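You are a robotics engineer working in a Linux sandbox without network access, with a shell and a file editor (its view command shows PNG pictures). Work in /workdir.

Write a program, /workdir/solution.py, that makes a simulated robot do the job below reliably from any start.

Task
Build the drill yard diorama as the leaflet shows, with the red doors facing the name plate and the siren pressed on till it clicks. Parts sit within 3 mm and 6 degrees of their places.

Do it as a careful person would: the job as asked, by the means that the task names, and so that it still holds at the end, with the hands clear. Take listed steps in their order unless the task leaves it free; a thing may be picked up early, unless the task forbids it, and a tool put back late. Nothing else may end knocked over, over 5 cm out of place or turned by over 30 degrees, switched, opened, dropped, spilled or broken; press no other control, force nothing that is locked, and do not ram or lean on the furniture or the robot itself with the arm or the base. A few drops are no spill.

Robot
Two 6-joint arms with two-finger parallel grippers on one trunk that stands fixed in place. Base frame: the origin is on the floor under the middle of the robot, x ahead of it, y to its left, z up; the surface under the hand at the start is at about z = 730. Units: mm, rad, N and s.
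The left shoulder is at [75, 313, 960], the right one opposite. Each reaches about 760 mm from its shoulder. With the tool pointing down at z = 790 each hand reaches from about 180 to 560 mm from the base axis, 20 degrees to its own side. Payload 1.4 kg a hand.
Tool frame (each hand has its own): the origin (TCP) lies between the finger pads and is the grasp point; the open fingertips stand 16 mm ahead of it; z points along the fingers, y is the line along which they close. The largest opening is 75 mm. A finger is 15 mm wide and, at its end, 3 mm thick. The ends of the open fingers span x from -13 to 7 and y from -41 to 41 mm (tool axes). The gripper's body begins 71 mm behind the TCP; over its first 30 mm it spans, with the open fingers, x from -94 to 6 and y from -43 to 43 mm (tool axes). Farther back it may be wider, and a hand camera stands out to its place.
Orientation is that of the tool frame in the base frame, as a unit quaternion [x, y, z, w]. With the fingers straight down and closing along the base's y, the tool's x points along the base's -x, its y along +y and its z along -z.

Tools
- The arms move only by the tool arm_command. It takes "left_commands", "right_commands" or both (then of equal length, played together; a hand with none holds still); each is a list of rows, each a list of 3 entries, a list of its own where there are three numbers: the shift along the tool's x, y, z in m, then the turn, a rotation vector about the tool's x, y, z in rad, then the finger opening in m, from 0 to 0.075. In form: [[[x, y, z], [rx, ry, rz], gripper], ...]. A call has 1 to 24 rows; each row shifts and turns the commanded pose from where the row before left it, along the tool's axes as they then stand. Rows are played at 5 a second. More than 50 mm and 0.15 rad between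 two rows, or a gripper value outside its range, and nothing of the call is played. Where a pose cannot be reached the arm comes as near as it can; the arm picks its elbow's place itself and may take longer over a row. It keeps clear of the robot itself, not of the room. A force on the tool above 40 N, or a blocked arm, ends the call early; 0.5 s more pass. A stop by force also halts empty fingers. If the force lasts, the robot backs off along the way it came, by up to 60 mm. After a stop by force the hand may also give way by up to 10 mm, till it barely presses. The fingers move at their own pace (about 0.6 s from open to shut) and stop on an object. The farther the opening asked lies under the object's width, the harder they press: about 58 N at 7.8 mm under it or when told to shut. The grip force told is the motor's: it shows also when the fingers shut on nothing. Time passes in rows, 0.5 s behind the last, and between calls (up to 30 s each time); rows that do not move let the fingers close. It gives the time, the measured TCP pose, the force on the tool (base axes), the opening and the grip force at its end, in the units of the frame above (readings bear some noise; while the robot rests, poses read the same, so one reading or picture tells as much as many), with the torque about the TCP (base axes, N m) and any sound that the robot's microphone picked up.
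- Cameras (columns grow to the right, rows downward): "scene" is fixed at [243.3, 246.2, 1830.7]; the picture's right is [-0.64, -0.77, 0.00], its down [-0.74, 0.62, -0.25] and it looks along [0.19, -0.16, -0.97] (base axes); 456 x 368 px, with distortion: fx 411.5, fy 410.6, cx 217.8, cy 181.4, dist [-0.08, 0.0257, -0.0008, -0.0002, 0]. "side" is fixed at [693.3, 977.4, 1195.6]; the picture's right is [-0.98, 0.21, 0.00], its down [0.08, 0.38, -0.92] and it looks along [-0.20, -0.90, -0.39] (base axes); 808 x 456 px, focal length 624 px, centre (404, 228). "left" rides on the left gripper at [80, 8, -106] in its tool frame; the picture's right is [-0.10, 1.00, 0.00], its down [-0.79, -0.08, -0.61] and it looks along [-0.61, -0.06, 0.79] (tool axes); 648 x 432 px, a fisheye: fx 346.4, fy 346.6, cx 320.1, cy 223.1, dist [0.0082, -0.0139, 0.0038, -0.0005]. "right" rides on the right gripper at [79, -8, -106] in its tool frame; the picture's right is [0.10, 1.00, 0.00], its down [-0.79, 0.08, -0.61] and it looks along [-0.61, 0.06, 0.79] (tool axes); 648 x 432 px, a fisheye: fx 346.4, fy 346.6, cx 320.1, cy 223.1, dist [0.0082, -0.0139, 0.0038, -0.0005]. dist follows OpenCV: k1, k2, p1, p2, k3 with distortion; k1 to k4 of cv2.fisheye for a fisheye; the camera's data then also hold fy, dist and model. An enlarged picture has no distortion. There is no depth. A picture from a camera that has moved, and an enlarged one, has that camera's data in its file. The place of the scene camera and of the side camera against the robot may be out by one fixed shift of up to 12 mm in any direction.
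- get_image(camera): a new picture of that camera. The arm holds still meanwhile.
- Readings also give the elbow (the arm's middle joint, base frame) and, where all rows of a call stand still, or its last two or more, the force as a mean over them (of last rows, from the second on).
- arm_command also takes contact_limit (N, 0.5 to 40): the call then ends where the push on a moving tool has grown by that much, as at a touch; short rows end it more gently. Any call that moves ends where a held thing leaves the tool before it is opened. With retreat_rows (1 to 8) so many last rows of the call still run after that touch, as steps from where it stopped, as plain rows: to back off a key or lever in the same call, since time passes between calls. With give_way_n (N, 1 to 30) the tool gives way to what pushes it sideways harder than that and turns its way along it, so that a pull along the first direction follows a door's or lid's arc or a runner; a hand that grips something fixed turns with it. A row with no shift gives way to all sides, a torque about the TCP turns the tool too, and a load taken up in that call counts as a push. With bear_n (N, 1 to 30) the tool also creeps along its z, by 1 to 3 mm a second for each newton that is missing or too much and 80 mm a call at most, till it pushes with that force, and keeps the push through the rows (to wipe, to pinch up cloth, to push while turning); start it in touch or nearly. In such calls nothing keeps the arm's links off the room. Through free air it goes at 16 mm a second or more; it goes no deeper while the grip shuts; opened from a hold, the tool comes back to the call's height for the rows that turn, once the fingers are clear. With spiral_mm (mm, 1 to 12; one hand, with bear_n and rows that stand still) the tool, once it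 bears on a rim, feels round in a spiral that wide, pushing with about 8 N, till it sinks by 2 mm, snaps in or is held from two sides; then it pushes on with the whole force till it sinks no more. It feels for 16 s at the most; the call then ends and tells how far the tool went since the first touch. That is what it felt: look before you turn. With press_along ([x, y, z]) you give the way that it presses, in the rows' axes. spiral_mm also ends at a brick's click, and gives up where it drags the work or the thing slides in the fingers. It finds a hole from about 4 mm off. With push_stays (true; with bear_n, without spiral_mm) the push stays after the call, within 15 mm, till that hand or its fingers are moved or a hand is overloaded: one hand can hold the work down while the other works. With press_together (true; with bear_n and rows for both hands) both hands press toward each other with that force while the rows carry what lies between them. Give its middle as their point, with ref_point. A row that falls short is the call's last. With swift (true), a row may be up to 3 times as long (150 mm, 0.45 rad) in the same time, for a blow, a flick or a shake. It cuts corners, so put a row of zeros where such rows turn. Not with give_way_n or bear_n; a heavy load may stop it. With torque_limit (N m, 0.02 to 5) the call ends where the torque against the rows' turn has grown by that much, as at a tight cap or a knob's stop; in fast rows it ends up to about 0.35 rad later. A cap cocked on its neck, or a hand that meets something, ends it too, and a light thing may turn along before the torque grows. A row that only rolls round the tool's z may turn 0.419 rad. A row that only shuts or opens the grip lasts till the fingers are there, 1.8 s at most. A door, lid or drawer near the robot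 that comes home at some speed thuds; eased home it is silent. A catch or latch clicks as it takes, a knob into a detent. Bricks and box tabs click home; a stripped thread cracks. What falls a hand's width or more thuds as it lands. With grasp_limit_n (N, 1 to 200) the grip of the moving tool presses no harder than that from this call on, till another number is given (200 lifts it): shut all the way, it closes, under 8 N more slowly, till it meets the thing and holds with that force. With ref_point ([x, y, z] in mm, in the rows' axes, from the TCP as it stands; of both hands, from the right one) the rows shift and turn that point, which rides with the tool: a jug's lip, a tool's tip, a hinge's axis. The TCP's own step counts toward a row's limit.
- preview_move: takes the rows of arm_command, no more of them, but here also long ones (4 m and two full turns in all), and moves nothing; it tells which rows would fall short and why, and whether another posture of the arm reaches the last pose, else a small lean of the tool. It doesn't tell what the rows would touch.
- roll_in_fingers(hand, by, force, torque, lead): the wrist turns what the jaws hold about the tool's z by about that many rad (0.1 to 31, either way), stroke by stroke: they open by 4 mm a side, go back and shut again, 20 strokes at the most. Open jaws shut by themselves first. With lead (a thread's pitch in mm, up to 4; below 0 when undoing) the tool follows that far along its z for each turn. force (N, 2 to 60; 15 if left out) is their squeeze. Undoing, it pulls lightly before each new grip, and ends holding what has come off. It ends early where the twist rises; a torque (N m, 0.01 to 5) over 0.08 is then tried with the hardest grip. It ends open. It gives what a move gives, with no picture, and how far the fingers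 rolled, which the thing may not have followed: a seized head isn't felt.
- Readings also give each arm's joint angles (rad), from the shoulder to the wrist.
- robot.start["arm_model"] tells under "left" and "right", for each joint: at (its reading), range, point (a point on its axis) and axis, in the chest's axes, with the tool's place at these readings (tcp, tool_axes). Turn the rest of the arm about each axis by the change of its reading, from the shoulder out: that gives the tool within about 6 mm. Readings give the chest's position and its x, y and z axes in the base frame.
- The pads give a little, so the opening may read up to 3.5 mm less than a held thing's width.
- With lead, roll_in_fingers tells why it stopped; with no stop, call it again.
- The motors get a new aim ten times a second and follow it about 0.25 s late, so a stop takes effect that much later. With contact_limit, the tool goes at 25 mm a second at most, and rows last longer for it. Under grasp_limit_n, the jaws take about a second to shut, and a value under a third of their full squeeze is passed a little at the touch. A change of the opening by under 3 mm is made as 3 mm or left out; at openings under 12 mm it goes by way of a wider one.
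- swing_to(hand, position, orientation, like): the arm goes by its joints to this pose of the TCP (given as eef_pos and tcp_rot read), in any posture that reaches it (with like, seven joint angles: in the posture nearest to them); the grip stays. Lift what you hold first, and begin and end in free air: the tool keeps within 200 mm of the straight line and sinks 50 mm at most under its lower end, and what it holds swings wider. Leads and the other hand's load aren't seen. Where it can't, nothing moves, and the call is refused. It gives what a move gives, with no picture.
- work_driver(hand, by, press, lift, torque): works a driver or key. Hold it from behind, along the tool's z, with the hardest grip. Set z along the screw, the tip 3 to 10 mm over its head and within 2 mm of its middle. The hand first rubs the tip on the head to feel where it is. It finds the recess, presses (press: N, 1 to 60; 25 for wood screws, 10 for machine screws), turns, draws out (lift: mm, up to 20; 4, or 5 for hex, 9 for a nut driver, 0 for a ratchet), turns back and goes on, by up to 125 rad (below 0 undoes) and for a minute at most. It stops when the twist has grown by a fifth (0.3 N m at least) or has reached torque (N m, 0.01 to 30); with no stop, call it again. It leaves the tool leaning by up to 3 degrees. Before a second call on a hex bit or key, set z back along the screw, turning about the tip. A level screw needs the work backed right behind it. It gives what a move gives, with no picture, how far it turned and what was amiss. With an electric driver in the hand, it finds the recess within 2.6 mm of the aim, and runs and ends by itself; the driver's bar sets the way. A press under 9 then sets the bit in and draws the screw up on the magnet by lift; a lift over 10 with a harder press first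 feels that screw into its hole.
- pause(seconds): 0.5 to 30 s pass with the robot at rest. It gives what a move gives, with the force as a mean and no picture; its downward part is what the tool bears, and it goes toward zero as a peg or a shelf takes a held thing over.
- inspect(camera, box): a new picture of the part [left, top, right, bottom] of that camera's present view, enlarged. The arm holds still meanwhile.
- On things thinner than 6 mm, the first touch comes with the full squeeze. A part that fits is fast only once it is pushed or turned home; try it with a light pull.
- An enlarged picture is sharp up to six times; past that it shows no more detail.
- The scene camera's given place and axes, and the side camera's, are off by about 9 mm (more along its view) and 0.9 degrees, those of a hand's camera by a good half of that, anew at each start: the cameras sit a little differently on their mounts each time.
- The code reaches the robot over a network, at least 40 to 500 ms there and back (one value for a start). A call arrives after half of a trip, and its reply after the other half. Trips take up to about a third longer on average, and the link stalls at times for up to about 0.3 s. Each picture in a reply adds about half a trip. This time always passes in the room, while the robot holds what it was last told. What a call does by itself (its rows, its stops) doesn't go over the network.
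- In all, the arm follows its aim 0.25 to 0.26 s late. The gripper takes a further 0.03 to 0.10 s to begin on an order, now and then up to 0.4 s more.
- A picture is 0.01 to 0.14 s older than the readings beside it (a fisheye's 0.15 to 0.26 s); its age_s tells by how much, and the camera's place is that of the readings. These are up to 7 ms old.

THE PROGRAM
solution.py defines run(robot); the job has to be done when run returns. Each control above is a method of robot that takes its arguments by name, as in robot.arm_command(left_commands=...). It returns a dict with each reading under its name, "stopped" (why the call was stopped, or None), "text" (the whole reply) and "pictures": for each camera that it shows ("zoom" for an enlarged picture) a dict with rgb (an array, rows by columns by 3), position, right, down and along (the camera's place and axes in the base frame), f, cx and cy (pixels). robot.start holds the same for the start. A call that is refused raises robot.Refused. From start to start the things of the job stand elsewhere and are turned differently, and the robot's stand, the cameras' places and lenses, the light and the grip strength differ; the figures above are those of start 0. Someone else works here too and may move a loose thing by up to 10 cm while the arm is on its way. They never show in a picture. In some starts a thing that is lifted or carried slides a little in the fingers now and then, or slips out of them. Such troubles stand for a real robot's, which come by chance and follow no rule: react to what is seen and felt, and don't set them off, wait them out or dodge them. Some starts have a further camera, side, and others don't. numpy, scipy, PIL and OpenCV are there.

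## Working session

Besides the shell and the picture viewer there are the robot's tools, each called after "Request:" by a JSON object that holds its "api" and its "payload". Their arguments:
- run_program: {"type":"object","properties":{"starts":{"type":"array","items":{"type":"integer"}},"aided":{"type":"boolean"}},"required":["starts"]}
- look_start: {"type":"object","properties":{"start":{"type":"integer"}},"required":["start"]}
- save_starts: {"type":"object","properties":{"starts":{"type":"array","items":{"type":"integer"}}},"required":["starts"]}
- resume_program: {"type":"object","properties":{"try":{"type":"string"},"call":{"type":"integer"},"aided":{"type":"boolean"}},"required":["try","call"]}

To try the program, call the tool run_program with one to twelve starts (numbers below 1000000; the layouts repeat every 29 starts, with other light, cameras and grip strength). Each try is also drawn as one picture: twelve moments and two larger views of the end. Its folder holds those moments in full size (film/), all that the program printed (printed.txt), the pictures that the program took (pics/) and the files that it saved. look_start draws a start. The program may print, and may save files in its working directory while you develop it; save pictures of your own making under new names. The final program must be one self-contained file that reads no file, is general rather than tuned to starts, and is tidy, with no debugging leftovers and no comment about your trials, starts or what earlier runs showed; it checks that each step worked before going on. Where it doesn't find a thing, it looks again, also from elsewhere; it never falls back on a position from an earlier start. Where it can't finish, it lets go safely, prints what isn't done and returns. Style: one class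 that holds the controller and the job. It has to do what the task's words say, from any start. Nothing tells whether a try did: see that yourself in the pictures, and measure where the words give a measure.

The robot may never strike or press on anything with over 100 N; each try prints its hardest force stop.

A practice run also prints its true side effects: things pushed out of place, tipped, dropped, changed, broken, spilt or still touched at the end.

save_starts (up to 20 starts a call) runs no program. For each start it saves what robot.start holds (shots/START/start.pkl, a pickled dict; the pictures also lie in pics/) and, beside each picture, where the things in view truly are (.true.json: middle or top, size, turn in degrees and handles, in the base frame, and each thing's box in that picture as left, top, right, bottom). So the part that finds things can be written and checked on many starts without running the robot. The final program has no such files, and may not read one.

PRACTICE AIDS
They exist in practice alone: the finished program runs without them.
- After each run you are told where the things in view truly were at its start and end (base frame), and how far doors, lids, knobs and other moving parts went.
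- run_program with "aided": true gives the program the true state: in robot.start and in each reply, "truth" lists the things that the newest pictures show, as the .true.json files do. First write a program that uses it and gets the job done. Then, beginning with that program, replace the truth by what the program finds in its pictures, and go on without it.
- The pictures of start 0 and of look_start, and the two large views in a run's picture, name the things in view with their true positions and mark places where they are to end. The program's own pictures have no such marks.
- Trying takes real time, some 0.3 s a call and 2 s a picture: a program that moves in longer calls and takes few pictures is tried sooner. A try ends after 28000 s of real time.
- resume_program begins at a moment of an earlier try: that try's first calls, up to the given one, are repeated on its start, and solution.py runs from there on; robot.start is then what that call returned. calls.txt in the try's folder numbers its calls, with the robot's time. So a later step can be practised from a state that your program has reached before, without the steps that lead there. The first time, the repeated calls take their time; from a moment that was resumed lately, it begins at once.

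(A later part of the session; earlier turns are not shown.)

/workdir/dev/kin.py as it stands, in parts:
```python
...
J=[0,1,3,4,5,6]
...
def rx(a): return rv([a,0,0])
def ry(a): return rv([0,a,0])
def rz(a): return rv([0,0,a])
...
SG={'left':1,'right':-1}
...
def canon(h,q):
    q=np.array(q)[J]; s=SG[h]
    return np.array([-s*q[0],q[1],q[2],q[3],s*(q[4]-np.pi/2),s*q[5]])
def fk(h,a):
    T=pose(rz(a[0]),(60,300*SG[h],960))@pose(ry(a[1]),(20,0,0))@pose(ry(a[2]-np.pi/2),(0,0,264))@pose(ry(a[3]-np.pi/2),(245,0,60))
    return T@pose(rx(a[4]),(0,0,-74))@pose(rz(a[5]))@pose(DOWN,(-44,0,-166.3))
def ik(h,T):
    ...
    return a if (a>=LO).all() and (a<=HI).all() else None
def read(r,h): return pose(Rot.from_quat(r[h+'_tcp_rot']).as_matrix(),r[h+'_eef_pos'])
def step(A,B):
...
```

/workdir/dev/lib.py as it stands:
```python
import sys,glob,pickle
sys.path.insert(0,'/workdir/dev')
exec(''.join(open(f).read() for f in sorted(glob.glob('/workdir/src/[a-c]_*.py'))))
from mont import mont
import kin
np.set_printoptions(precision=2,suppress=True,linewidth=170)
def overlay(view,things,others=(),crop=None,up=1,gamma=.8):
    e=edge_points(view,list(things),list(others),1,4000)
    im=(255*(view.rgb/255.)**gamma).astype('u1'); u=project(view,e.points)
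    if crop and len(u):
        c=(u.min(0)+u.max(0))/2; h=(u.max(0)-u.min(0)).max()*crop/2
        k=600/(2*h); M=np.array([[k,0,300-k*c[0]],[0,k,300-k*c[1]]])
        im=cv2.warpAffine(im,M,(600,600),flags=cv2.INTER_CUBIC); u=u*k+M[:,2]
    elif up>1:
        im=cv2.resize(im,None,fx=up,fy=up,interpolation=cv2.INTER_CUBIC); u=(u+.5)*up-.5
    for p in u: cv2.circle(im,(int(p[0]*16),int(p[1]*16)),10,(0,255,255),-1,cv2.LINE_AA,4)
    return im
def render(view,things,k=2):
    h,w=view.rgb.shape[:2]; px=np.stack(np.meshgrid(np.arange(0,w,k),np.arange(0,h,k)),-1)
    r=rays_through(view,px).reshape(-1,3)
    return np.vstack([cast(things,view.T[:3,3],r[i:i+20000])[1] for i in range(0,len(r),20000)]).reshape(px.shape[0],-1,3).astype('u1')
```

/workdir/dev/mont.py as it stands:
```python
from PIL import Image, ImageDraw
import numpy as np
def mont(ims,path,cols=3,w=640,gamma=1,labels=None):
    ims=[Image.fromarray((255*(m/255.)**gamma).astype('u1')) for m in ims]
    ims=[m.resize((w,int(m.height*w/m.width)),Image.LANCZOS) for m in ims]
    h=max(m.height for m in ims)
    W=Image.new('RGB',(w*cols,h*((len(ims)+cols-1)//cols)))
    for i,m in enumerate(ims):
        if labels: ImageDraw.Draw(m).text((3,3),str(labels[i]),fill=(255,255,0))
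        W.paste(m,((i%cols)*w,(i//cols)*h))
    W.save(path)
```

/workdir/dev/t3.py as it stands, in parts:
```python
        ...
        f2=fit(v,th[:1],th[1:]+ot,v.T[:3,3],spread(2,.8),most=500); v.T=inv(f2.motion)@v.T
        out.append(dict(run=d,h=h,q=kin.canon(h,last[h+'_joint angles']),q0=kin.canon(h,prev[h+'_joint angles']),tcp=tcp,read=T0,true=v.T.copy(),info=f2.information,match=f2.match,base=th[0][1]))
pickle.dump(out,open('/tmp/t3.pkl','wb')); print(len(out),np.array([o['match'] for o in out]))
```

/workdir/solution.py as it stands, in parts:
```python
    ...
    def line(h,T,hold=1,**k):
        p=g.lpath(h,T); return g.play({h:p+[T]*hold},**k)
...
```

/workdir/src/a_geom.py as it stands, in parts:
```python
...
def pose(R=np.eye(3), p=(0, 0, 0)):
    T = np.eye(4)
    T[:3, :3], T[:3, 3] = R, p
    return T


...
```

Request:
{"api": "run_program", "payload": {"starts": [14,0], "aided": true}}

```text
start 14: the program crashed; ended at 56 s after 51 calls; force stops 0; side effects: none; picture: runs/007_start14/film.png
truly, at the start (base frame, mm): tower ground storey middle [318.0, 142.0, 768.0], turned 179.0 degrees; tower window storey middle [462.0, 320.0, 768.0], turned -90.0 degrees; tower window storey middle [613.0, 228.0, 768.0], turned -57.0 degrees; tower roof deck middle [348.0, 374.0, 754.0], turned -117.0 degrees; model pump house middle [608.0, 61.0, 767.0], turned 99.0 degrees; pump house roof middle [508.0, -139.0, 752.0], turned 174.0 degrees; model water butt middle [363.0, -193.0, 758.0], turned 114.0 degrees; model lantern post middle [492.0, -217.0, 787.0], turned -90.0 degrees; model lantern post middle [552.0, -217.0, 787.0], turned -90.0 degrees; model siren middle [323.0, 39.0, 748.0], turned -96.0 degrees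; diorama base middle [462.0, 103.0, 750.0], turned -90.0 degrees; diorama project board middle [462.0, 103.0, 739.0], turned -90.0 degrees
truly, at the end (base frame, mm): tower ground storey middle [318.0, 142.0, 768.0], turned 179.0 degrees; tower window storey middle [462.0, 320.0, 768.0], turned -90.0 degrees; tower window storey middle [613.0, 228.0, 768.0], turned -57.0 degrees; tower roof deck middle [348.0, 374.0, 754.0], turned -117.0 degrees; model pump house middle [608.0, 61.0, 767.0], turned 99.0 degrees; pump house roof middle [508.0, -139.0, 752.0], turned 174.0 degrees; model water butt middle [363.0, -193.0, 758.0], turned 114.0 degrees; model lantern post middle [492.0, -217.0, 787.0], turned -90.0 degrees; model lantern post middle [552.0, -217.0, 787.0], turned -90.0 degrees; model siren middle [323.0, 39.0, 748.0], turned -96.0 degrees; diorama base middle [462.0, 103.0, 750.0], turned -90.0 degrees; diorama project board middle [462.0, 103.0, 739.0], turned -90.0 degrees; diorama leaflet middle [785.0, 105.0, 863.0], turned -88.0 degrees
Traceback (most recent call last):
  File "solution.py", line 29, in run
    g.play({h:[fk(h,A[h]+d)]*(1+i%2) for h in P})
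    ~~~~~~^^^^^^^^^^^^^^^^^^^^^^^^^^^^^^^^^^^^^^^
  File "/workdir/dev/kin.py", line 51, in play
    r=s.call('arm_command',**a,**k)
  File "/workdir/dev/kin.py", line 38, in call
    r=getattr(s.r,name)(**k)
Refused: row 1 steps farther than a row can; nothing moved

start 0: the program ran to its end; ended at 39 s after 35 calls; force stops 0; side effects: none; picture: runs/007_start0/film.png
truly, at the start (base frame, mm): tower ground storey middle [377.0, 228.0, 768.0], turned -3.0 degrees; tower window storey middle [572.0, 283.0, 768.0], turned 165.0 degrees; tower window storey middle [685.0, 310.0, 766.0], turned -157.0 degrees; tower roof deck middle [451.0, 475.0, 754.0], turned -131.0 degrees; model pump house middle [680.0, 145.0, 766.0], turned -108.0 degrees; pump house roof middle [350.0, -110.0, 752.0], turned -128.0 degrees; model water butt middle [408.0, -292.0, 749.0], turned -163.0 degrees; model lantern post middle [542.0, -217.0, 787.0], turned -90.0 degrees; model lantern post middle [602.0, -217.0, 787.0], turned -90.0 degrees; model siren middle [393.0, 14.0, 748.0], turned -132.0 degrees; diorama base middle [512.0, 103.0, 750.0], turned -90.0 degrees; diorama project board middle [512.0, 103.0, 739.0], turned -90.0 degrees
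truly, at the end (base frame, mm): tower ground storey middle [377.0, 228.0, 768.0], turned -3.0 degrees; tower window storey middle [572.0, 283.0, 768.0], turned 165.0 degrees; tower window storey middle [685.0, 310.0, 766.0], turned -157.0 degrees; tower roof deck middle [451.0, 475.0, 754.0], turned -131.0 degrees; model pump house middle [680.0, 145.0, 766.0], turned -108.0 degrees; pump house roof middle [350.0, -110.0, 752.0], turned -128.0 degrees; model water butt middle [408.0, -292.0, 749.0], turned -163.0 degrees; model lantern post middle [542.0, -217.0, 787.0], turned -90.0 degrees; model lantern post middle [602.0, -217.0, 787.0], turned -90.0 degrees; model siren middle [393.0, 14.0, 748.0], turned -132.0 degrees; diorama base middle [512.0, 103.0, 750.0], turned -90.0 degrees; diorama project board middle [512.0, 103.0, 739.0], turned -90.0 degrees; diorama leaflet middle [848.0, 109.0, 863.0], turned -87.0 degrees
real 126.1430070400238 sim 37.8
```

```bash
cd /workdir && sed -i 's/g.play({h:\[fk(h,A\[h\]+d)\]\*(1+i%2) for h in P})/g.go(**{h:fk(h,A[h]+d) for h in P},hold=i%2)/' solution.py && cd dev && cat > t6.py <<'E'
from lib import *
ims=[]
L=pickle.load(open(f'../runs/007_start0/log.pkl','rb'))
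for i,(n,k,r) in enumerate(L):
    if n=='inspect' and k['camera']=='side': ims.append(r['pictures']['zoom']['rgb'])
for i,(n,k,r) in enumerate(L):
    if n=='inspect' and k['camera']=='right': ims.append(r['pictures']['zoom']['rgb'])
mont(ims[:5],'/tmp/a.png',cols=3,w=640,gamma=.5)
mont(ims[5:],'/tmp/b.png',cols=4,w=480,gamma=.5)
E
python3 t6.py
```

```text
(no output)
```

View /tmp/a.png

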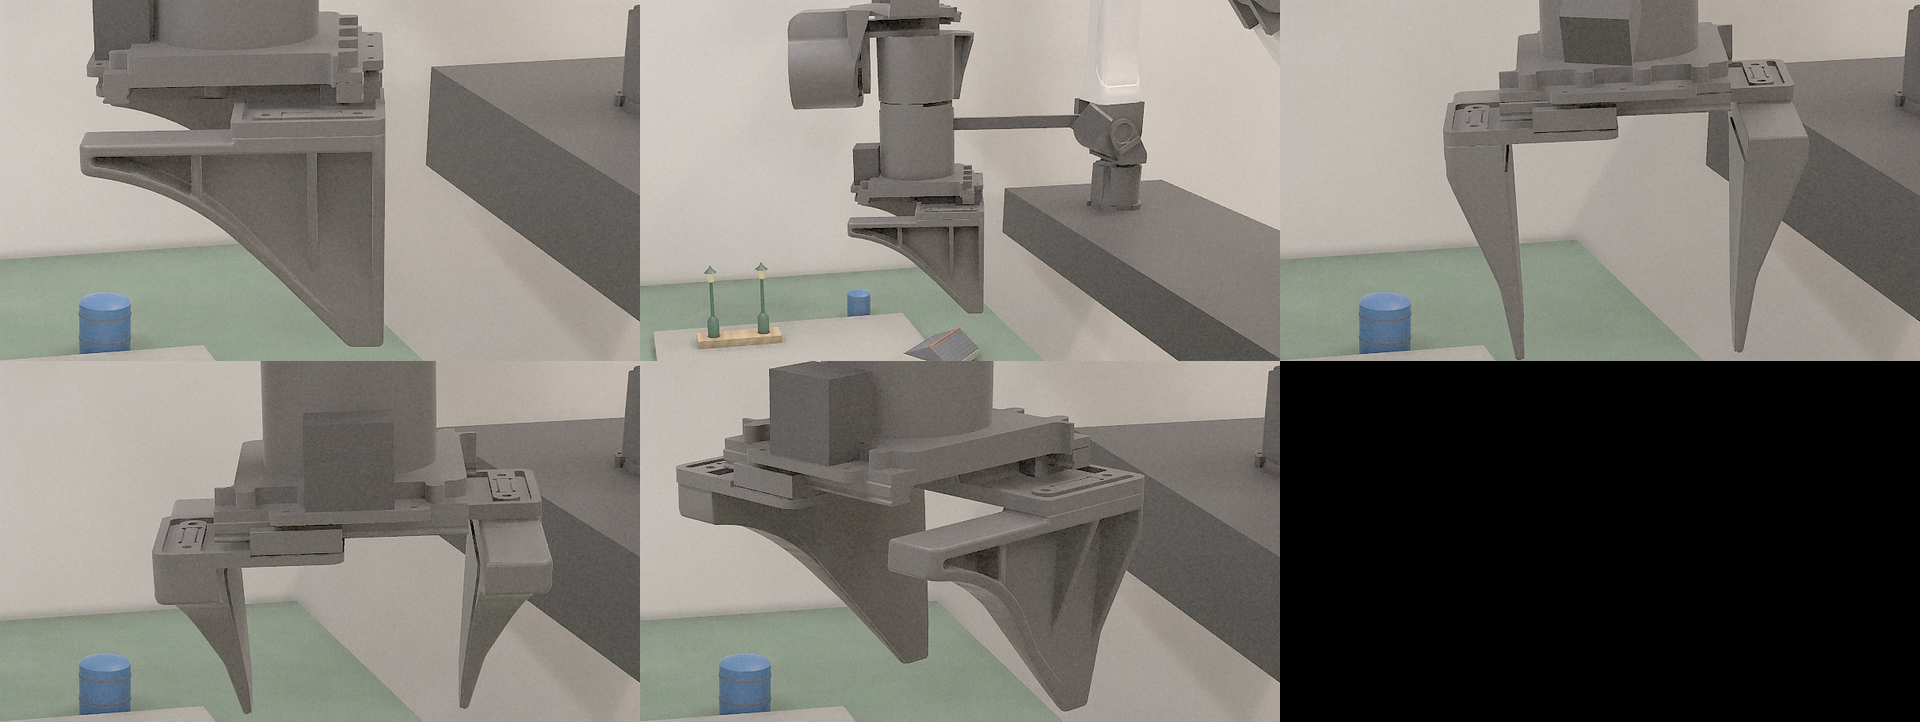

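View /tmp/b.png

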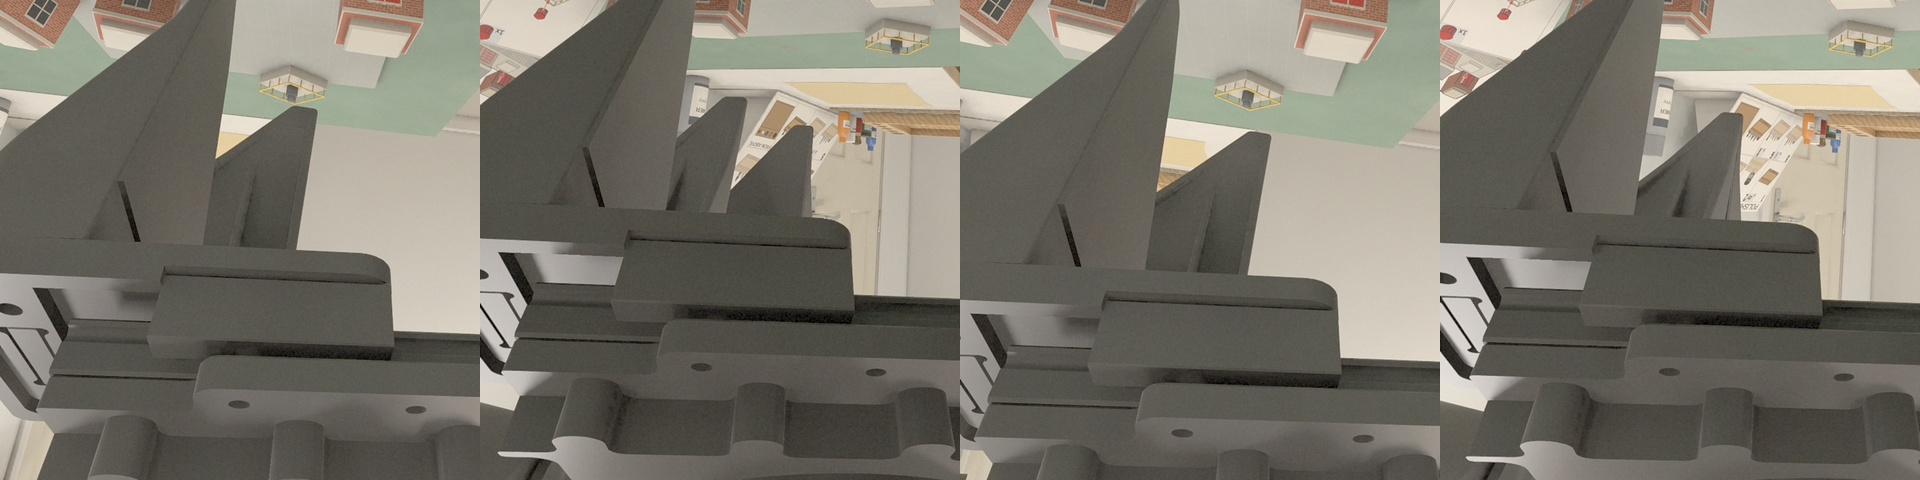

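Request:
{"api": "run_program", "payload": {"starts": [14], "aided": true}}

```text
start 14: the program ran to its end; ended at 162 s after 141 calls; force stops 0; side effects: none; picture: runs/008_start14/film.png
truly, at the start (base frame, mm): tower ground storey middle [318.0, 142.0, 768.0], turned 179.0 degrees; tower window storey middle [462.0, 320.0, 768.0], turned -90.0 degrees; tower window storey middle [613.0, 228.0, 768.0], turned -57.0 degrees; tower roof deck middle [348.0, 374.0, 754.0], turned -117.0 degrees; model pump house middle [608.0, 61.0, 767.0], turned 99.0 degrees; pump house roof middle [508.0, -139.0, 752.0], turned 174.0 degrees; model water butt middle [363.0, -193.0, 758.0], turned 114.0 degrees; model lantern post middle [492.0, -217.0, 787.0], turned -90.0 degrees; model lantern post middle [552.0, -217.0, 787.0], turned -90.0 degrees; model siren middle [323.0, 39.0, 748.0], turned -96.0 degrees; diorama base middle [462.0, 103.0, 750.0], turned -90.0 degrees; diorama project board middle [462.0, 103.0, 739.0], turned -90.0 degrees
truly, at the end (base frame, mm): tower ground storey middle [318.0, 142.0, 768.0], turned 179.0 degrees; tower window storey middle [462.0, 320.0, 768.0], turned -90.0 degrees; tower window storey middle [613.0, 228.0, 768.0], turned -57.0 degrees; tower roof deck middle [348.0, 374.0, 754.0], turned -117.0 degrees; model pump house middle [608.0, 61.0, 767.0], turned 99.0 degrees; pump house roof middle [508.0, -139.0, 752.0], turned 174.0 degrees; model water butt middle [363.0, -193.0, 758.0], turned 114.0 degrees; model lantern post middle [492.0, -217.0, 787.0], turned -90.0 degrees; model lantern post middle [552.0, -217.0, 787.0], turned -90.0 degrees; model siren middle [323.0, 39.0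, 748.0], turned -96.0 degrees; diorama base middle [462.0, 103.0, 750.0], turned -90.0 degrees; diorama project board middle [462.0, 103.0, 739.0], turned -90.0 degrees
real 556.2466568946838 sim 161.8
```

```bash
cd /workdir/dev && cat > t7.py <<'E'
from lib import *
L=pickle.load(open(f'../runs/008_start14/log.pkl','rb'))
def chain(h,a):
    Ts=[pose(kin.rz(a[0]),(60,300*kin.SG[h],960))]
    for R,p in ((kin.ry(a[1]),(20,0,0)),(kin.ry(a[2]-np.pi/2),(0,0,264)),(kin.ry(a[3]-np.pi/2),(245,0,60)),(kin.rx(a[4]),(0,0,-74)),(kin.rz(a[5]),(0,0,0))): Ts.append(Ts[-1]@pose(R,p))
    return Ts
AX=[Z,Y,Y,Y,X,Z]
def jac(h,a):
    p=kin.fk(h,a)[:3,3]; return np.array([np.r_[np.cross(T[:3,:3]@x,p-T[:3,3]),T[:3,:3]@x] for T,x in zip(chain(h,a),AX)]).T
D={h:[] for h in kin.SG}
for n,k,r in L[1:]:
    for h in kin.SG:
        c=kin.ik(h,k['cmd'][h]); q=kin.canon(h,r[h+'_joint angles']); J=jac(h,q); J[:3]/=1000
        tau=J.T@np.r_[r[h+'_wrist_force'],r[h+'_ft_torque']]
        D[h].append(np.r_[c,q,tau,kin.ik(h,kin.read(r,h)),r[h+'_wrist_force'],r[h+'_eef_pos'],k['cmd'][h][:3,3]])
import matplotlib; matplotlib.use('Agg'); import matplotlib.pyplot as plt
fig,ax=plt.subplots(4,6,figsize=(20,11))
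for i,h in enumerate(kin.SG):
    A=np.array(D[h])
    for j in range(6):
        ax[2*i,j].plot((A[1:38,j]-A[1,j])*1000,(A[1:38,6+j]-A[1,j])*1000,'.-'); ax[2*i,j].plot((A[57:94,j]-A[57,j])*1000,(A[57:94,6+j]-A[57,j])*1000,'.-');ax[2*i,j].grid()
        ax[2*i+1,j].plot((A[:,6+j]-A[:,j])*1000,A[:,12+j],'.'); ax[2*i+1,j].grid()
plt.tight_layout(); plt.savefig('/tmp/a.png',dpi=80)
A=np.array(D['left'])
np.set_printoptions(precision=1)
for a in A[-24:]: print(a[30:33]-A[-10,30:33]*[1,1,0],a[27:30]-A[-10,30:33]*[1,1,0],a[24:27],(a[6:12]-a[:6])*1000)
print(L[-5][2]['text'])
E
python3 t7.py
```

```text
Traceback (most recent call last):
  File "/workdir/dev/t7.py", line 16, in <module>
    import matplotlib; matplotlib.use('Agg'); import matplotlib.pyplot as plt
    ^^^^^^^^^^^^^^^^^
ModuleNotFoundError: No module named 'matplotlib'
```

View /tmp/a.png

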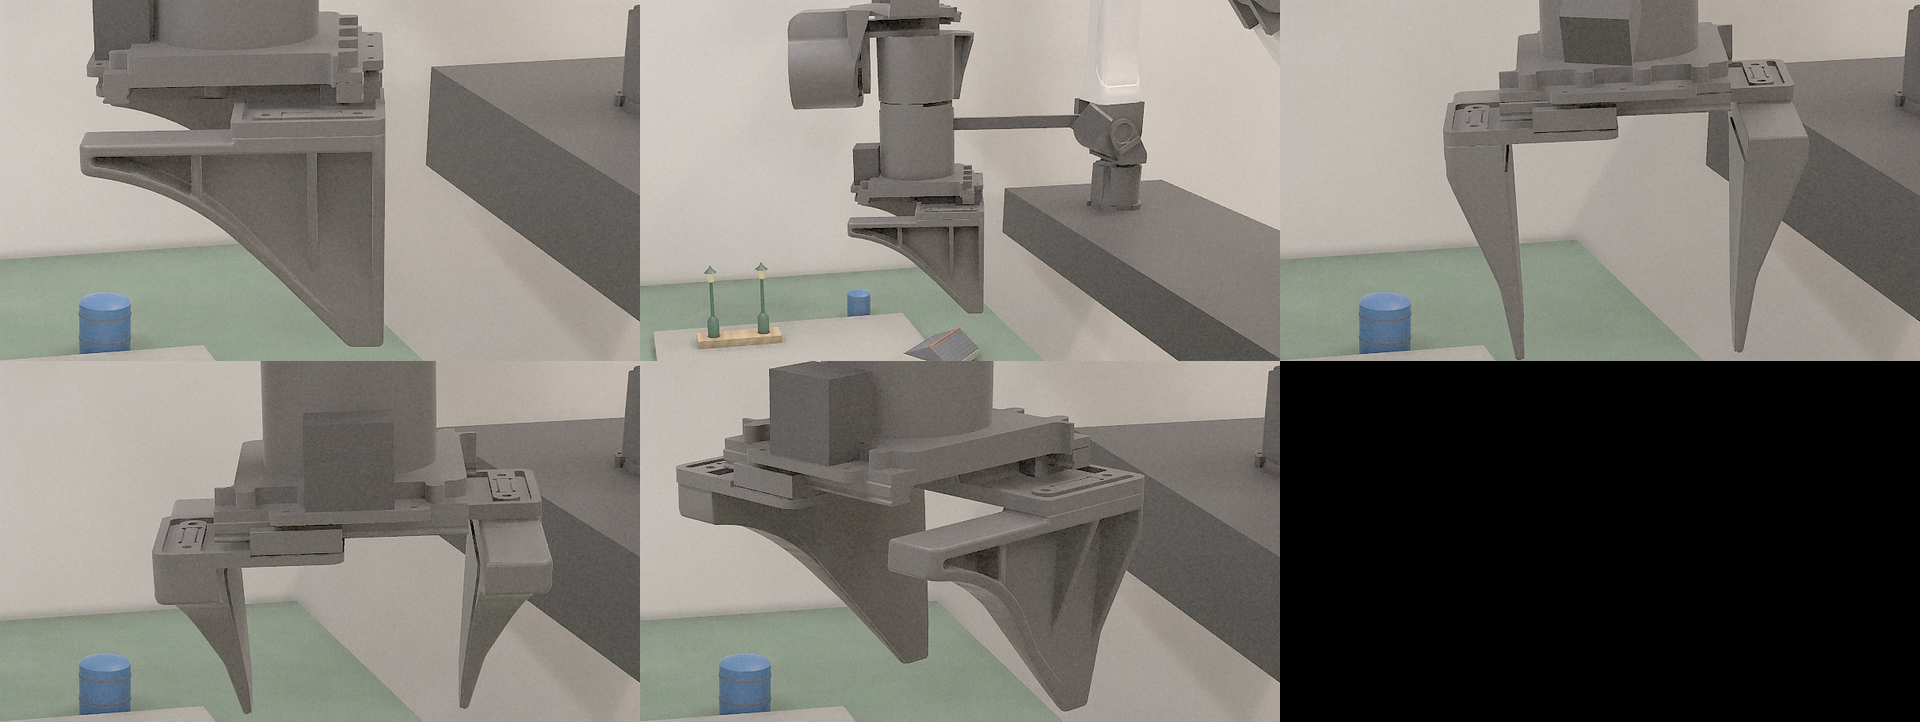

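```bash
cd /workdir/dev && cat > plot.py <<'E'
import numpy as np, cv2
def panel(series,w=300,h=240,lines=True):
    im=np.full((h,w,3),255,'u1'); A=np.vstack([np.c_[x,y] for x,y in series]); lo,hi=A.min(0),A.max(0); hi=hi+1e-9
    f=lambda p:((p-lo)/(hi-lo)*[w-20,-(h-30)]+[10,h-15]).astype(int)
    z=f(np.zeros(2)); cv2.line(im,(int(z[0]),0),(int(z[0]),h),(200,200,200)); cv2.line(im,(0,int(z[1])),(w,int(z[1])),(200,200,200))
    for (x,y),c in zip(series,[(200,0,0),(0,0,220),(0,150,0),(150,0,150)]*9):
        P=f(np.c_[x,y])
        if lines: cv2.polylines(im,[P.astype(np.int32)],False,c)
        for p in P: cv2.circle(im,(int(p[0]),int(p[1])),2,c,-1)
    cv2.putText(im,'x %.3g..%.3g y %.3g..%.3g'%(lo[0],hi[0],lo[1],hi[1]),(2,11),0,.42,(0,0,0)); cv2.rectangle(im,(0,0),(w-1,h-1),(0,0,0)); return im
E
python3 - <<'E'
s=open('t7.py').read()
a=s.index('import matplotlib'); b=s.index("A=np.array(D['left'])")
s=s[:a]+'''from plot import panel
ims=[]
for h in kin.SG:
    A=np.array(D[h])
    ims+=[panel([((A[k:k+37,j]-A[k,j])*1000,(A[k:k+37,6+j]-A[k,j])*1000) for k in (1,58)]) for j in range(6)]
    ims+=[panel([((A[:,6+j]-A[:,j])*1000,A[:,12+j])],lines=False) for j in range(6)]
mont(ims,'/tmp/a.png',cols=6,w=300)
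'''+s[b:]
open('t7.py','w').write(s)
E
python3 t7.py
```

```text
[  0.   0. 780.] [  3.4  -2.2 782. ] [0.7 0.  0.2] [  0.2  -0.6 -12.6   5.6 -10.8  -0.2]
[  0.   0. 775.] [  5.5  -2.4 779.8] [ 0.7 -0.2  1.5] [  0.2  -8.8 -15.    8.2 -10.8  -0.2]
[  0.   0. 771.] [  4.5  -2.5 776. ] [ 0.1  0.3 -0.4] [  0.2 -12.5  -9.3   8.2 -10.8  -0.2]
[  0.   0. 767.] [  4.7  -2.5 771.3] [-0.6  0.   0.5] [  0.2  -7.4 -12.4   8.1 -10.8  -0.2]
[  0.   0. 763.] [  5.1  -2.4 768.8] [-0.1 -0.4  0.5] [  0.2 -13.4 -13.1  11.  -10.8  -0.2]
[  0.   0. 759.] [  5.1  -2.3 764. ] [-0.1  0.7  0.3] [  0.2 -10.6 -10.7   9.7 -10.8  -0.2]
[  0.   0. 755.] [  5.6  -2.3 761.5] [-1.1 -0.4  0.7] [  0.2 -15.  -13.   12.4 -10.8  -0.2]
[  0.   0. 751.] [  4.8  -2.3 756.7] [1.6 0.  0.9] [  0.2 -14.5 -10.1  10.  -10.8  -0.2]
[  0.   0. 747.] [  4.6  -2.2 753.6] [ 0.3 -0.4  3.4] [  0.2 -15.2 -11.9  15.4 -10.8  -0.2]
[  0.   0. 743.] [  4.6  -2.4 753.3] [-1.3 -0.1  6.4] [  0.2 -27.  -13.4  26.8 -10.8  -0.2]
[  0.   0. 739.] [  4.7  -2.4 752.7] [-1.6 -0.6  8.6] [  0.2 -37.9 -14.8  38.1 -10.8  -0.2]
[  0.   0. 735.] [  4.6  -2.8 752.4] [-0.9 -0.3 12.2] [ -1.8 -48.  -15.8  51.2 -10.8  -0.2]
[  0.   0. 731.] [  4.6  -2.7 752.2] [-0.5  0.1 15.3] [ -1.8 -60.2 -16.7  62.2 -10.8  -0.2]
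[  0.   0. 727.] [  4.7  -2.6 751.9] [-1.4  0.  17.6] [ -1.8 -67.5 -24.2  82.2 -10.8  -0.2]
[  0.   0. 723.] [  4.7  -2.6 751.7] [-1.3 -0.4 20.7] [  0.2 -76.  -27.6  98.9 -10.8  -0.2]
[  0.   0. 719.] [  4.9  -3.  751.5] [-1.6  1.5 23.6] [ -1.8 -85.5 -31.6 116.6 -10.8   1.8]
[  0.   0. 715.] [  5.1  -2.6 751.1] [-1.8  1.1 27.1] [ -1.8 -92.2 -38.5 134.1 -10.8  -0.2]
[  0.   0. 725.] [  5.1  -2.6 751.9] [-1.9 -0.7 21. ] [ -1.8 -62.7 -38.4 106.6 -10.8  -0.2]
[  0.   0. 735.] [  5.2  -2.4 752.8] [-0.2 -0.1 14.8] [  0.2 -36.  -36.8  76.2 -10.8  -0.2]
[  0.   0. 745.] [  5.3  -2.6 753.3] [ 0.8 -0.1 10.2] [ -1.8  -7.  -33.7  44.1 -10.8  -0.2]
[  0.   0. 755.] [  4.9  -2.9 754.1] [ 1.9 -0.9  3. ] [ -1.8  20.  -29.   14.4 -10.8   1.8]
[  0.   0. 765.] [  2.3  -2.5 758.9] [ 1.3  0.7 -0.7] [ -1.8  30.1 -18.8  -2.9 -10.8   1.8]
[  0.   0. 775.] [ -0.3  -2.1 768. ] [ 1.2  0.6 -1. ] [  0.2  31.2 -11.   -4.8 -10.8   1.8]
[  0.   0. 875.] [ -1.   -1.6 868.4] [-0.3  0.2 -0.7] [  0.2  22.3   2.   -6.8 -10.8  -0.2]
time: 157.0
left_eef_pos: [357.3, 270.4, 753.3]
left_tcp_rot: [0.0, 1.0, -0.005, -0.002]
left_wrist_force: [0.8, -0.1, 10.2]
left_ft_torque: [-0.03, -0.05, 0.0]
left_grip_width: 0.0
left_grip_force: 46.3
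left_joint angles: [0.082, 0.606, 0.0, 2.021, 0.518, 1.56, 0.08]
left_elbow: [229.9, 286.1, 1176.9]
right_eef_pos: [301.0, -288.2, 1026.4]
right_tcp_rot: [-0.049, 0.999, -0.004, -0.003]
right_wrist_force: [0.4, 0.1, -0.1]
right_ft_torque: [0.0, -0.06, 0.01]
right_grip_width: 75.1
right_grip_force: 0.1
right_joint angles: [0.061, 0.07, 0.0, 1.569, 1.51, 1.578, -0.037]
right_elbow: [98.0, -297.9, 1222.9]
left joints allow a turn about the tool's z of: [2.269, -2.094]
chest position: [-0.0, -0.2, 959.9]
chest axes: [[1.0, 0.0, 0.0001], [0.0, 1.0, 0.0001], [-0.0001, -0.0001, 1.0]]
```

View /tmp/a.png

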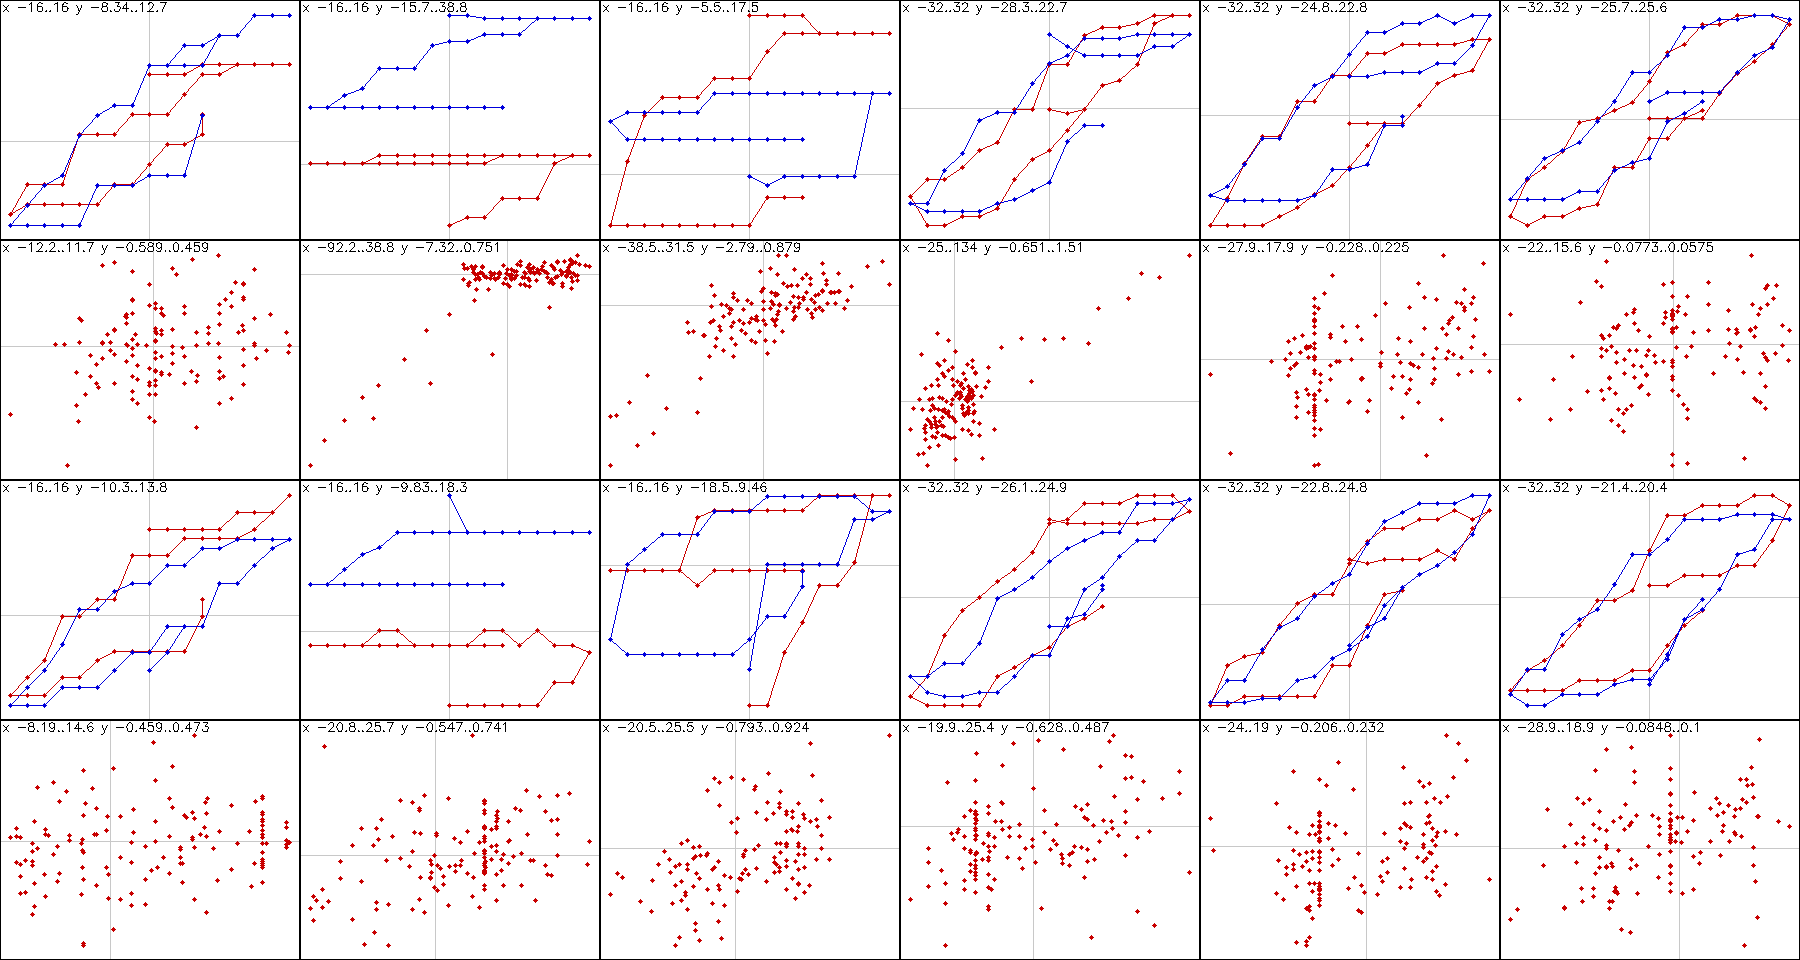

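```bash
cd /workdir/dev && cat >> t7.py <<'E'
print('----')
np.set_printoptions(precision=0,linewidth=200)
for h in kin.SG:
  A=np.array(D[h]); A[:,6:12]=A[:,18:24]
  for k in (1,58):
    print(h,k)
    for j in (0,1,2,3):
        print(' j',j+1,'lag stair',' '.join('%d'%round(x) for x in (A[k:k+37,6+j]-A[k:k+37,j])*1000))
        print('     (dcmd,lag)',' '.join('%d,%d'%(round(x*1000),round(y*1000)) for x,y in zip(np.diff(A[k+36:k+57,j]),(A[k+37:k+57,6+j]-A[k+37:k+57,j]))))
E
python3 t7.py | sed -n '/----/,$p'
```

```text
----
left 1
 j 1 lag stair 6 4 3 0 -2 -3 -4 -6 -7 -6 -5 -3 -2 0 0 1 4 4 6 6 9 7 7 9 10 7 6 5 2 0 -1 -2 -3 -4 -4 -4 -3
     (dcmd,lag) -5,0 0,1 9,-6 -29,8 22,-8 4,-6 0,-6 -15,3 3,1 16,-7 43,-6 0,-4 -93,3 26,-12 61,-5 -17,6 0,7 -29,6 -40,6 30,-6
 j 2 lag stair -14 -15 -19 -15 -18 -19 -13 -12 -14 -11 -10 -7 -7 -3 0 0 1 3 6 7 10 9 14 15 16 13 12 11 8 5 5 2 0 -1 -3 -4 -3
     (dcmd,lag) -7,4 0,2 9,-7 -9,3 10,-7 -8,1 0,0 -2,0 1,2 7,-3 33,-20 0,-19 -28,8 -47,26 75,-22 -58,32 0,31 79,-22 -41,18 28,-9
 j 3 lag stair 17 15 14 10 10 8 6 2 0 1 5 4 9 9 8 12 11 13 14 16 16 21 18 15 12 9 7 3 2 2 -2 -3 -4 -6 -6 -9 -9
     (dcmd,lag) -1,-9 0,-7 -11,6 -4,9 9,2 -5,6 0,7 5,7 8,-2 -4,0 9,-2 0,0 2,4 39,-1 -33,31 36,-7 0,-7 -49,27 12,12 -30,33
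 j 4 lag stair -1 -5 -10 -5 -10 -11 -6 -5 -9 -5 -3 1 1 8 11 7 9 1 6 3 7 4 7 10 9 0 -4 -6 -10 -13 -10 -10 -11 -7 -6 -7 -5
     (dcmd,lag) -10,3 0,3 -22,3 9,-5 34,-16 -37,5 0,-3 23,-21 15,-15 -29,5 -67,9 0,-1 114,-20 -72,10 -102,0 53,-21 0,-11 41,-20 116,-26 -122,-4
left 58
 j 1 lag stair 8 7 5 4 3 1 1 0 -2 0 1 1 3 3 4 6 7 6 8 8 8 7 8 8 8 5 3 2 0 1 1 -2 -2 -5 -7 -4 -4
     (dcmd,lag) -5,0 0,0 -3,3 -17,12 24,-4 1,-5 0,-5 -18,7 14,-1 -22,8 29,-4 0,-1 -18,12 18,-2 -25,10 65,-2 0,-1 -31,3 -25,7 -8,9
 j 2 lag stair 39 35 32 31 29 29 26 23 22 24 26 27 24 26 28 32 33 34 30 32 32 28 31 29 31 28 25 24 21 20 20 15 13 13 11 8 7
     (dcmd,lag) -11,17 0,18 -4,20 12,11 -9,18 13,7 0,7 -5,11 9,2 -1,5 -21,22 0,23 13,10 -6,15 -4,21 35,-13 0,-13 -32,16 -27,31 73,-18
 j 3 lag stair -1 1 -2 -4 -7 -12 -14 -6 -8 -6 -4 0 4 5 6 3 8 8 12 13 16 18 18 20 22 19 17 14 13 11 5 8 6 1 -2 -2 -1
     (dcmd,lag) -17,16 0,15 18,-1 -12,7 16,-6 -11,5 0,3 -5,8 4,6 3,-1 -60,5 0,1 32,-18 -10,-7 90,-15 -22,9 0,9 -76,20 63,-9 -8,2
 j 4 lag stair 19 8 3 -2 -4 -5 -7 -12 -12 -8 -4 -2 -1 4 9 12 13 14 7 12 14 7 10 6 8 2 -2 -5 -10 -14 -11 -18 -20 -12 -12 -17 -17
     (dcmd,lag) -34,10 0,4 2,-1 22,-18 10,-14 -34,20 0,21 6,12 33,-17 -10,1 -13,6 0,10 -24,16 -113,24 141,-15 6,-11 0,-9 59,-23 -74,18 -16,2
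right 1
 j 1 lag stair 10 9 6 5 2 1 0 -1 -4 -1 -3 -1 0 2 3 5 7 8 7 7 8 9 5 6 7 5 2 3 1 0 0 -2 -4 -6 -7 -6 -5
     (dcmd,lag) -5,-1 0,-1 9,-8 -29,12 22,-2 4,-3 0,-3 -15,7 3,4 16,-7 43,-2 0,-1 -93,4 26,-4 61,4 -17,14 0,12 -29,9 -40,6 30,-5
 j 2 lag stair -11 -12 -15 -17 -18 -19 -18 -21 -20 -15 -13 -10 -7 -7 -4 -3 -1 1 3 7 8 8 12 12 15 12 10 7 5 6 2 0 -2 -3 -5 -8 -7
     (dcmd,lag) -7,0 0,-1 9,-9 -9,0 10,-10 -8,-1 0,-3 -2,-1 1,-1 7,-7 33,-22 0,-20 -28,9 -47,15 75,-19 -58,27 0,21 79,-10 -41,24 28,-6
 j 3 lag stair -18 -20 -16 -15 -12 -15 -11 -4 -5 -4 -2 -2 0 4 4 7 9 11 12 11 7 11 10 15 15 13 12 9 8 3 3 1 -1 -3 -7 -7 -8
     (dcmd,lag) -1,-6 0,-5 -11,5 -4,11 9,0 -5,4 0,5 5,1 8,-6 -4,-4 9,-8 0,-6 2,-2 39,-2 -33,27 36,-9 0,-10 -49,13 12,3 -30,10
 j 4 lag stair 18 15 9 6 4 1 -5 -10 -11 -5 0 5 9 10 15 14 17 14 16 17 17 16 17 8 8 2 -3 -6 -10 -6 -10 -11 -13 -11 -11 -14 -13
     (dcmd,lag) -10,-4 0,-4 -22,13 9,3 34,-6 -37,26 0,23 23,-2 15,-6 -29,17 -67,23 0,10 114,-17 -72,18 -102,13 53,-22 0,-15 41,-10 116,-17 -122,23
right 58
 j 1 lag stair -6 -7 -5 -8 -5 -7 -7 -7 -7 -4 -3 0 -1 1 2 3 5 5 7 6 8 7 6 6 6 3 4 2 1 -2 -3 -2 -5 -4 -6 -7 -8
     (dcmd,lag) -5,-3 0,-4 -3,-1 -17,8 24,-7 1,-8 0,-8 -18,4 14,-6 -22,7 29,-8 0,-6 -18,7 18,-5 -25,15 65,1 0,0 -31,12 -25,11 -8,6
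 j 2 lag stair 20 11 10 8 6 5 1 0 -2 1 3 3 5 8 9 10 15 16 17 18 21 21 21 20 24 21 20 16 14 14 11 8 6 4 3 1 2
     (dcmd,lag) -11,10 0,11 -4,15 12,3 -9,11 13,-1 0,-3 -5,3 9,-4 -1,-4 -21,16 0,13 13,-1 -6,6 -4,8 35,-14 0,-14 -32,18 -27,18 73,-11
 j 3 lag stair -14 0 -4 -6 -8 -10 -5 -8 -8 -6 -4 0 2 2 4 8 7 10 12 11 11 12 14 16 5 2 0 0 -2 -6 -8 -7 -9 -7 -11 -8 -8
     (dcmd,lag) -17,10 0,8 18,-9 -12,3 16,-9 -11,2 0,4 -5,8 4,1 3,0 -60,8 0,8 32,-1 -10,8 90,-18 -22,5 0,5 -76,15 63,-11 -8,-2
 j 4 lag stair -8 -14 -7 -7 -5 -6 -9 -9 -9 -5 -1 1 -1 5 5 6 10 10 10 11 6 5 8 7 13 5 1 -5 -10 -11 -10 -13 -14 -10 -10 -11 -9
     (dcmd,lag) -34,8 0,5 2,4 22,-13 10,-6 -34,9 0,4 6,0 33,-12 -10,-1 -13,7 0,6 -24,8 -113,13 141,-3 6,-6 0,-6 59,-15 -74,20 -16,10
```

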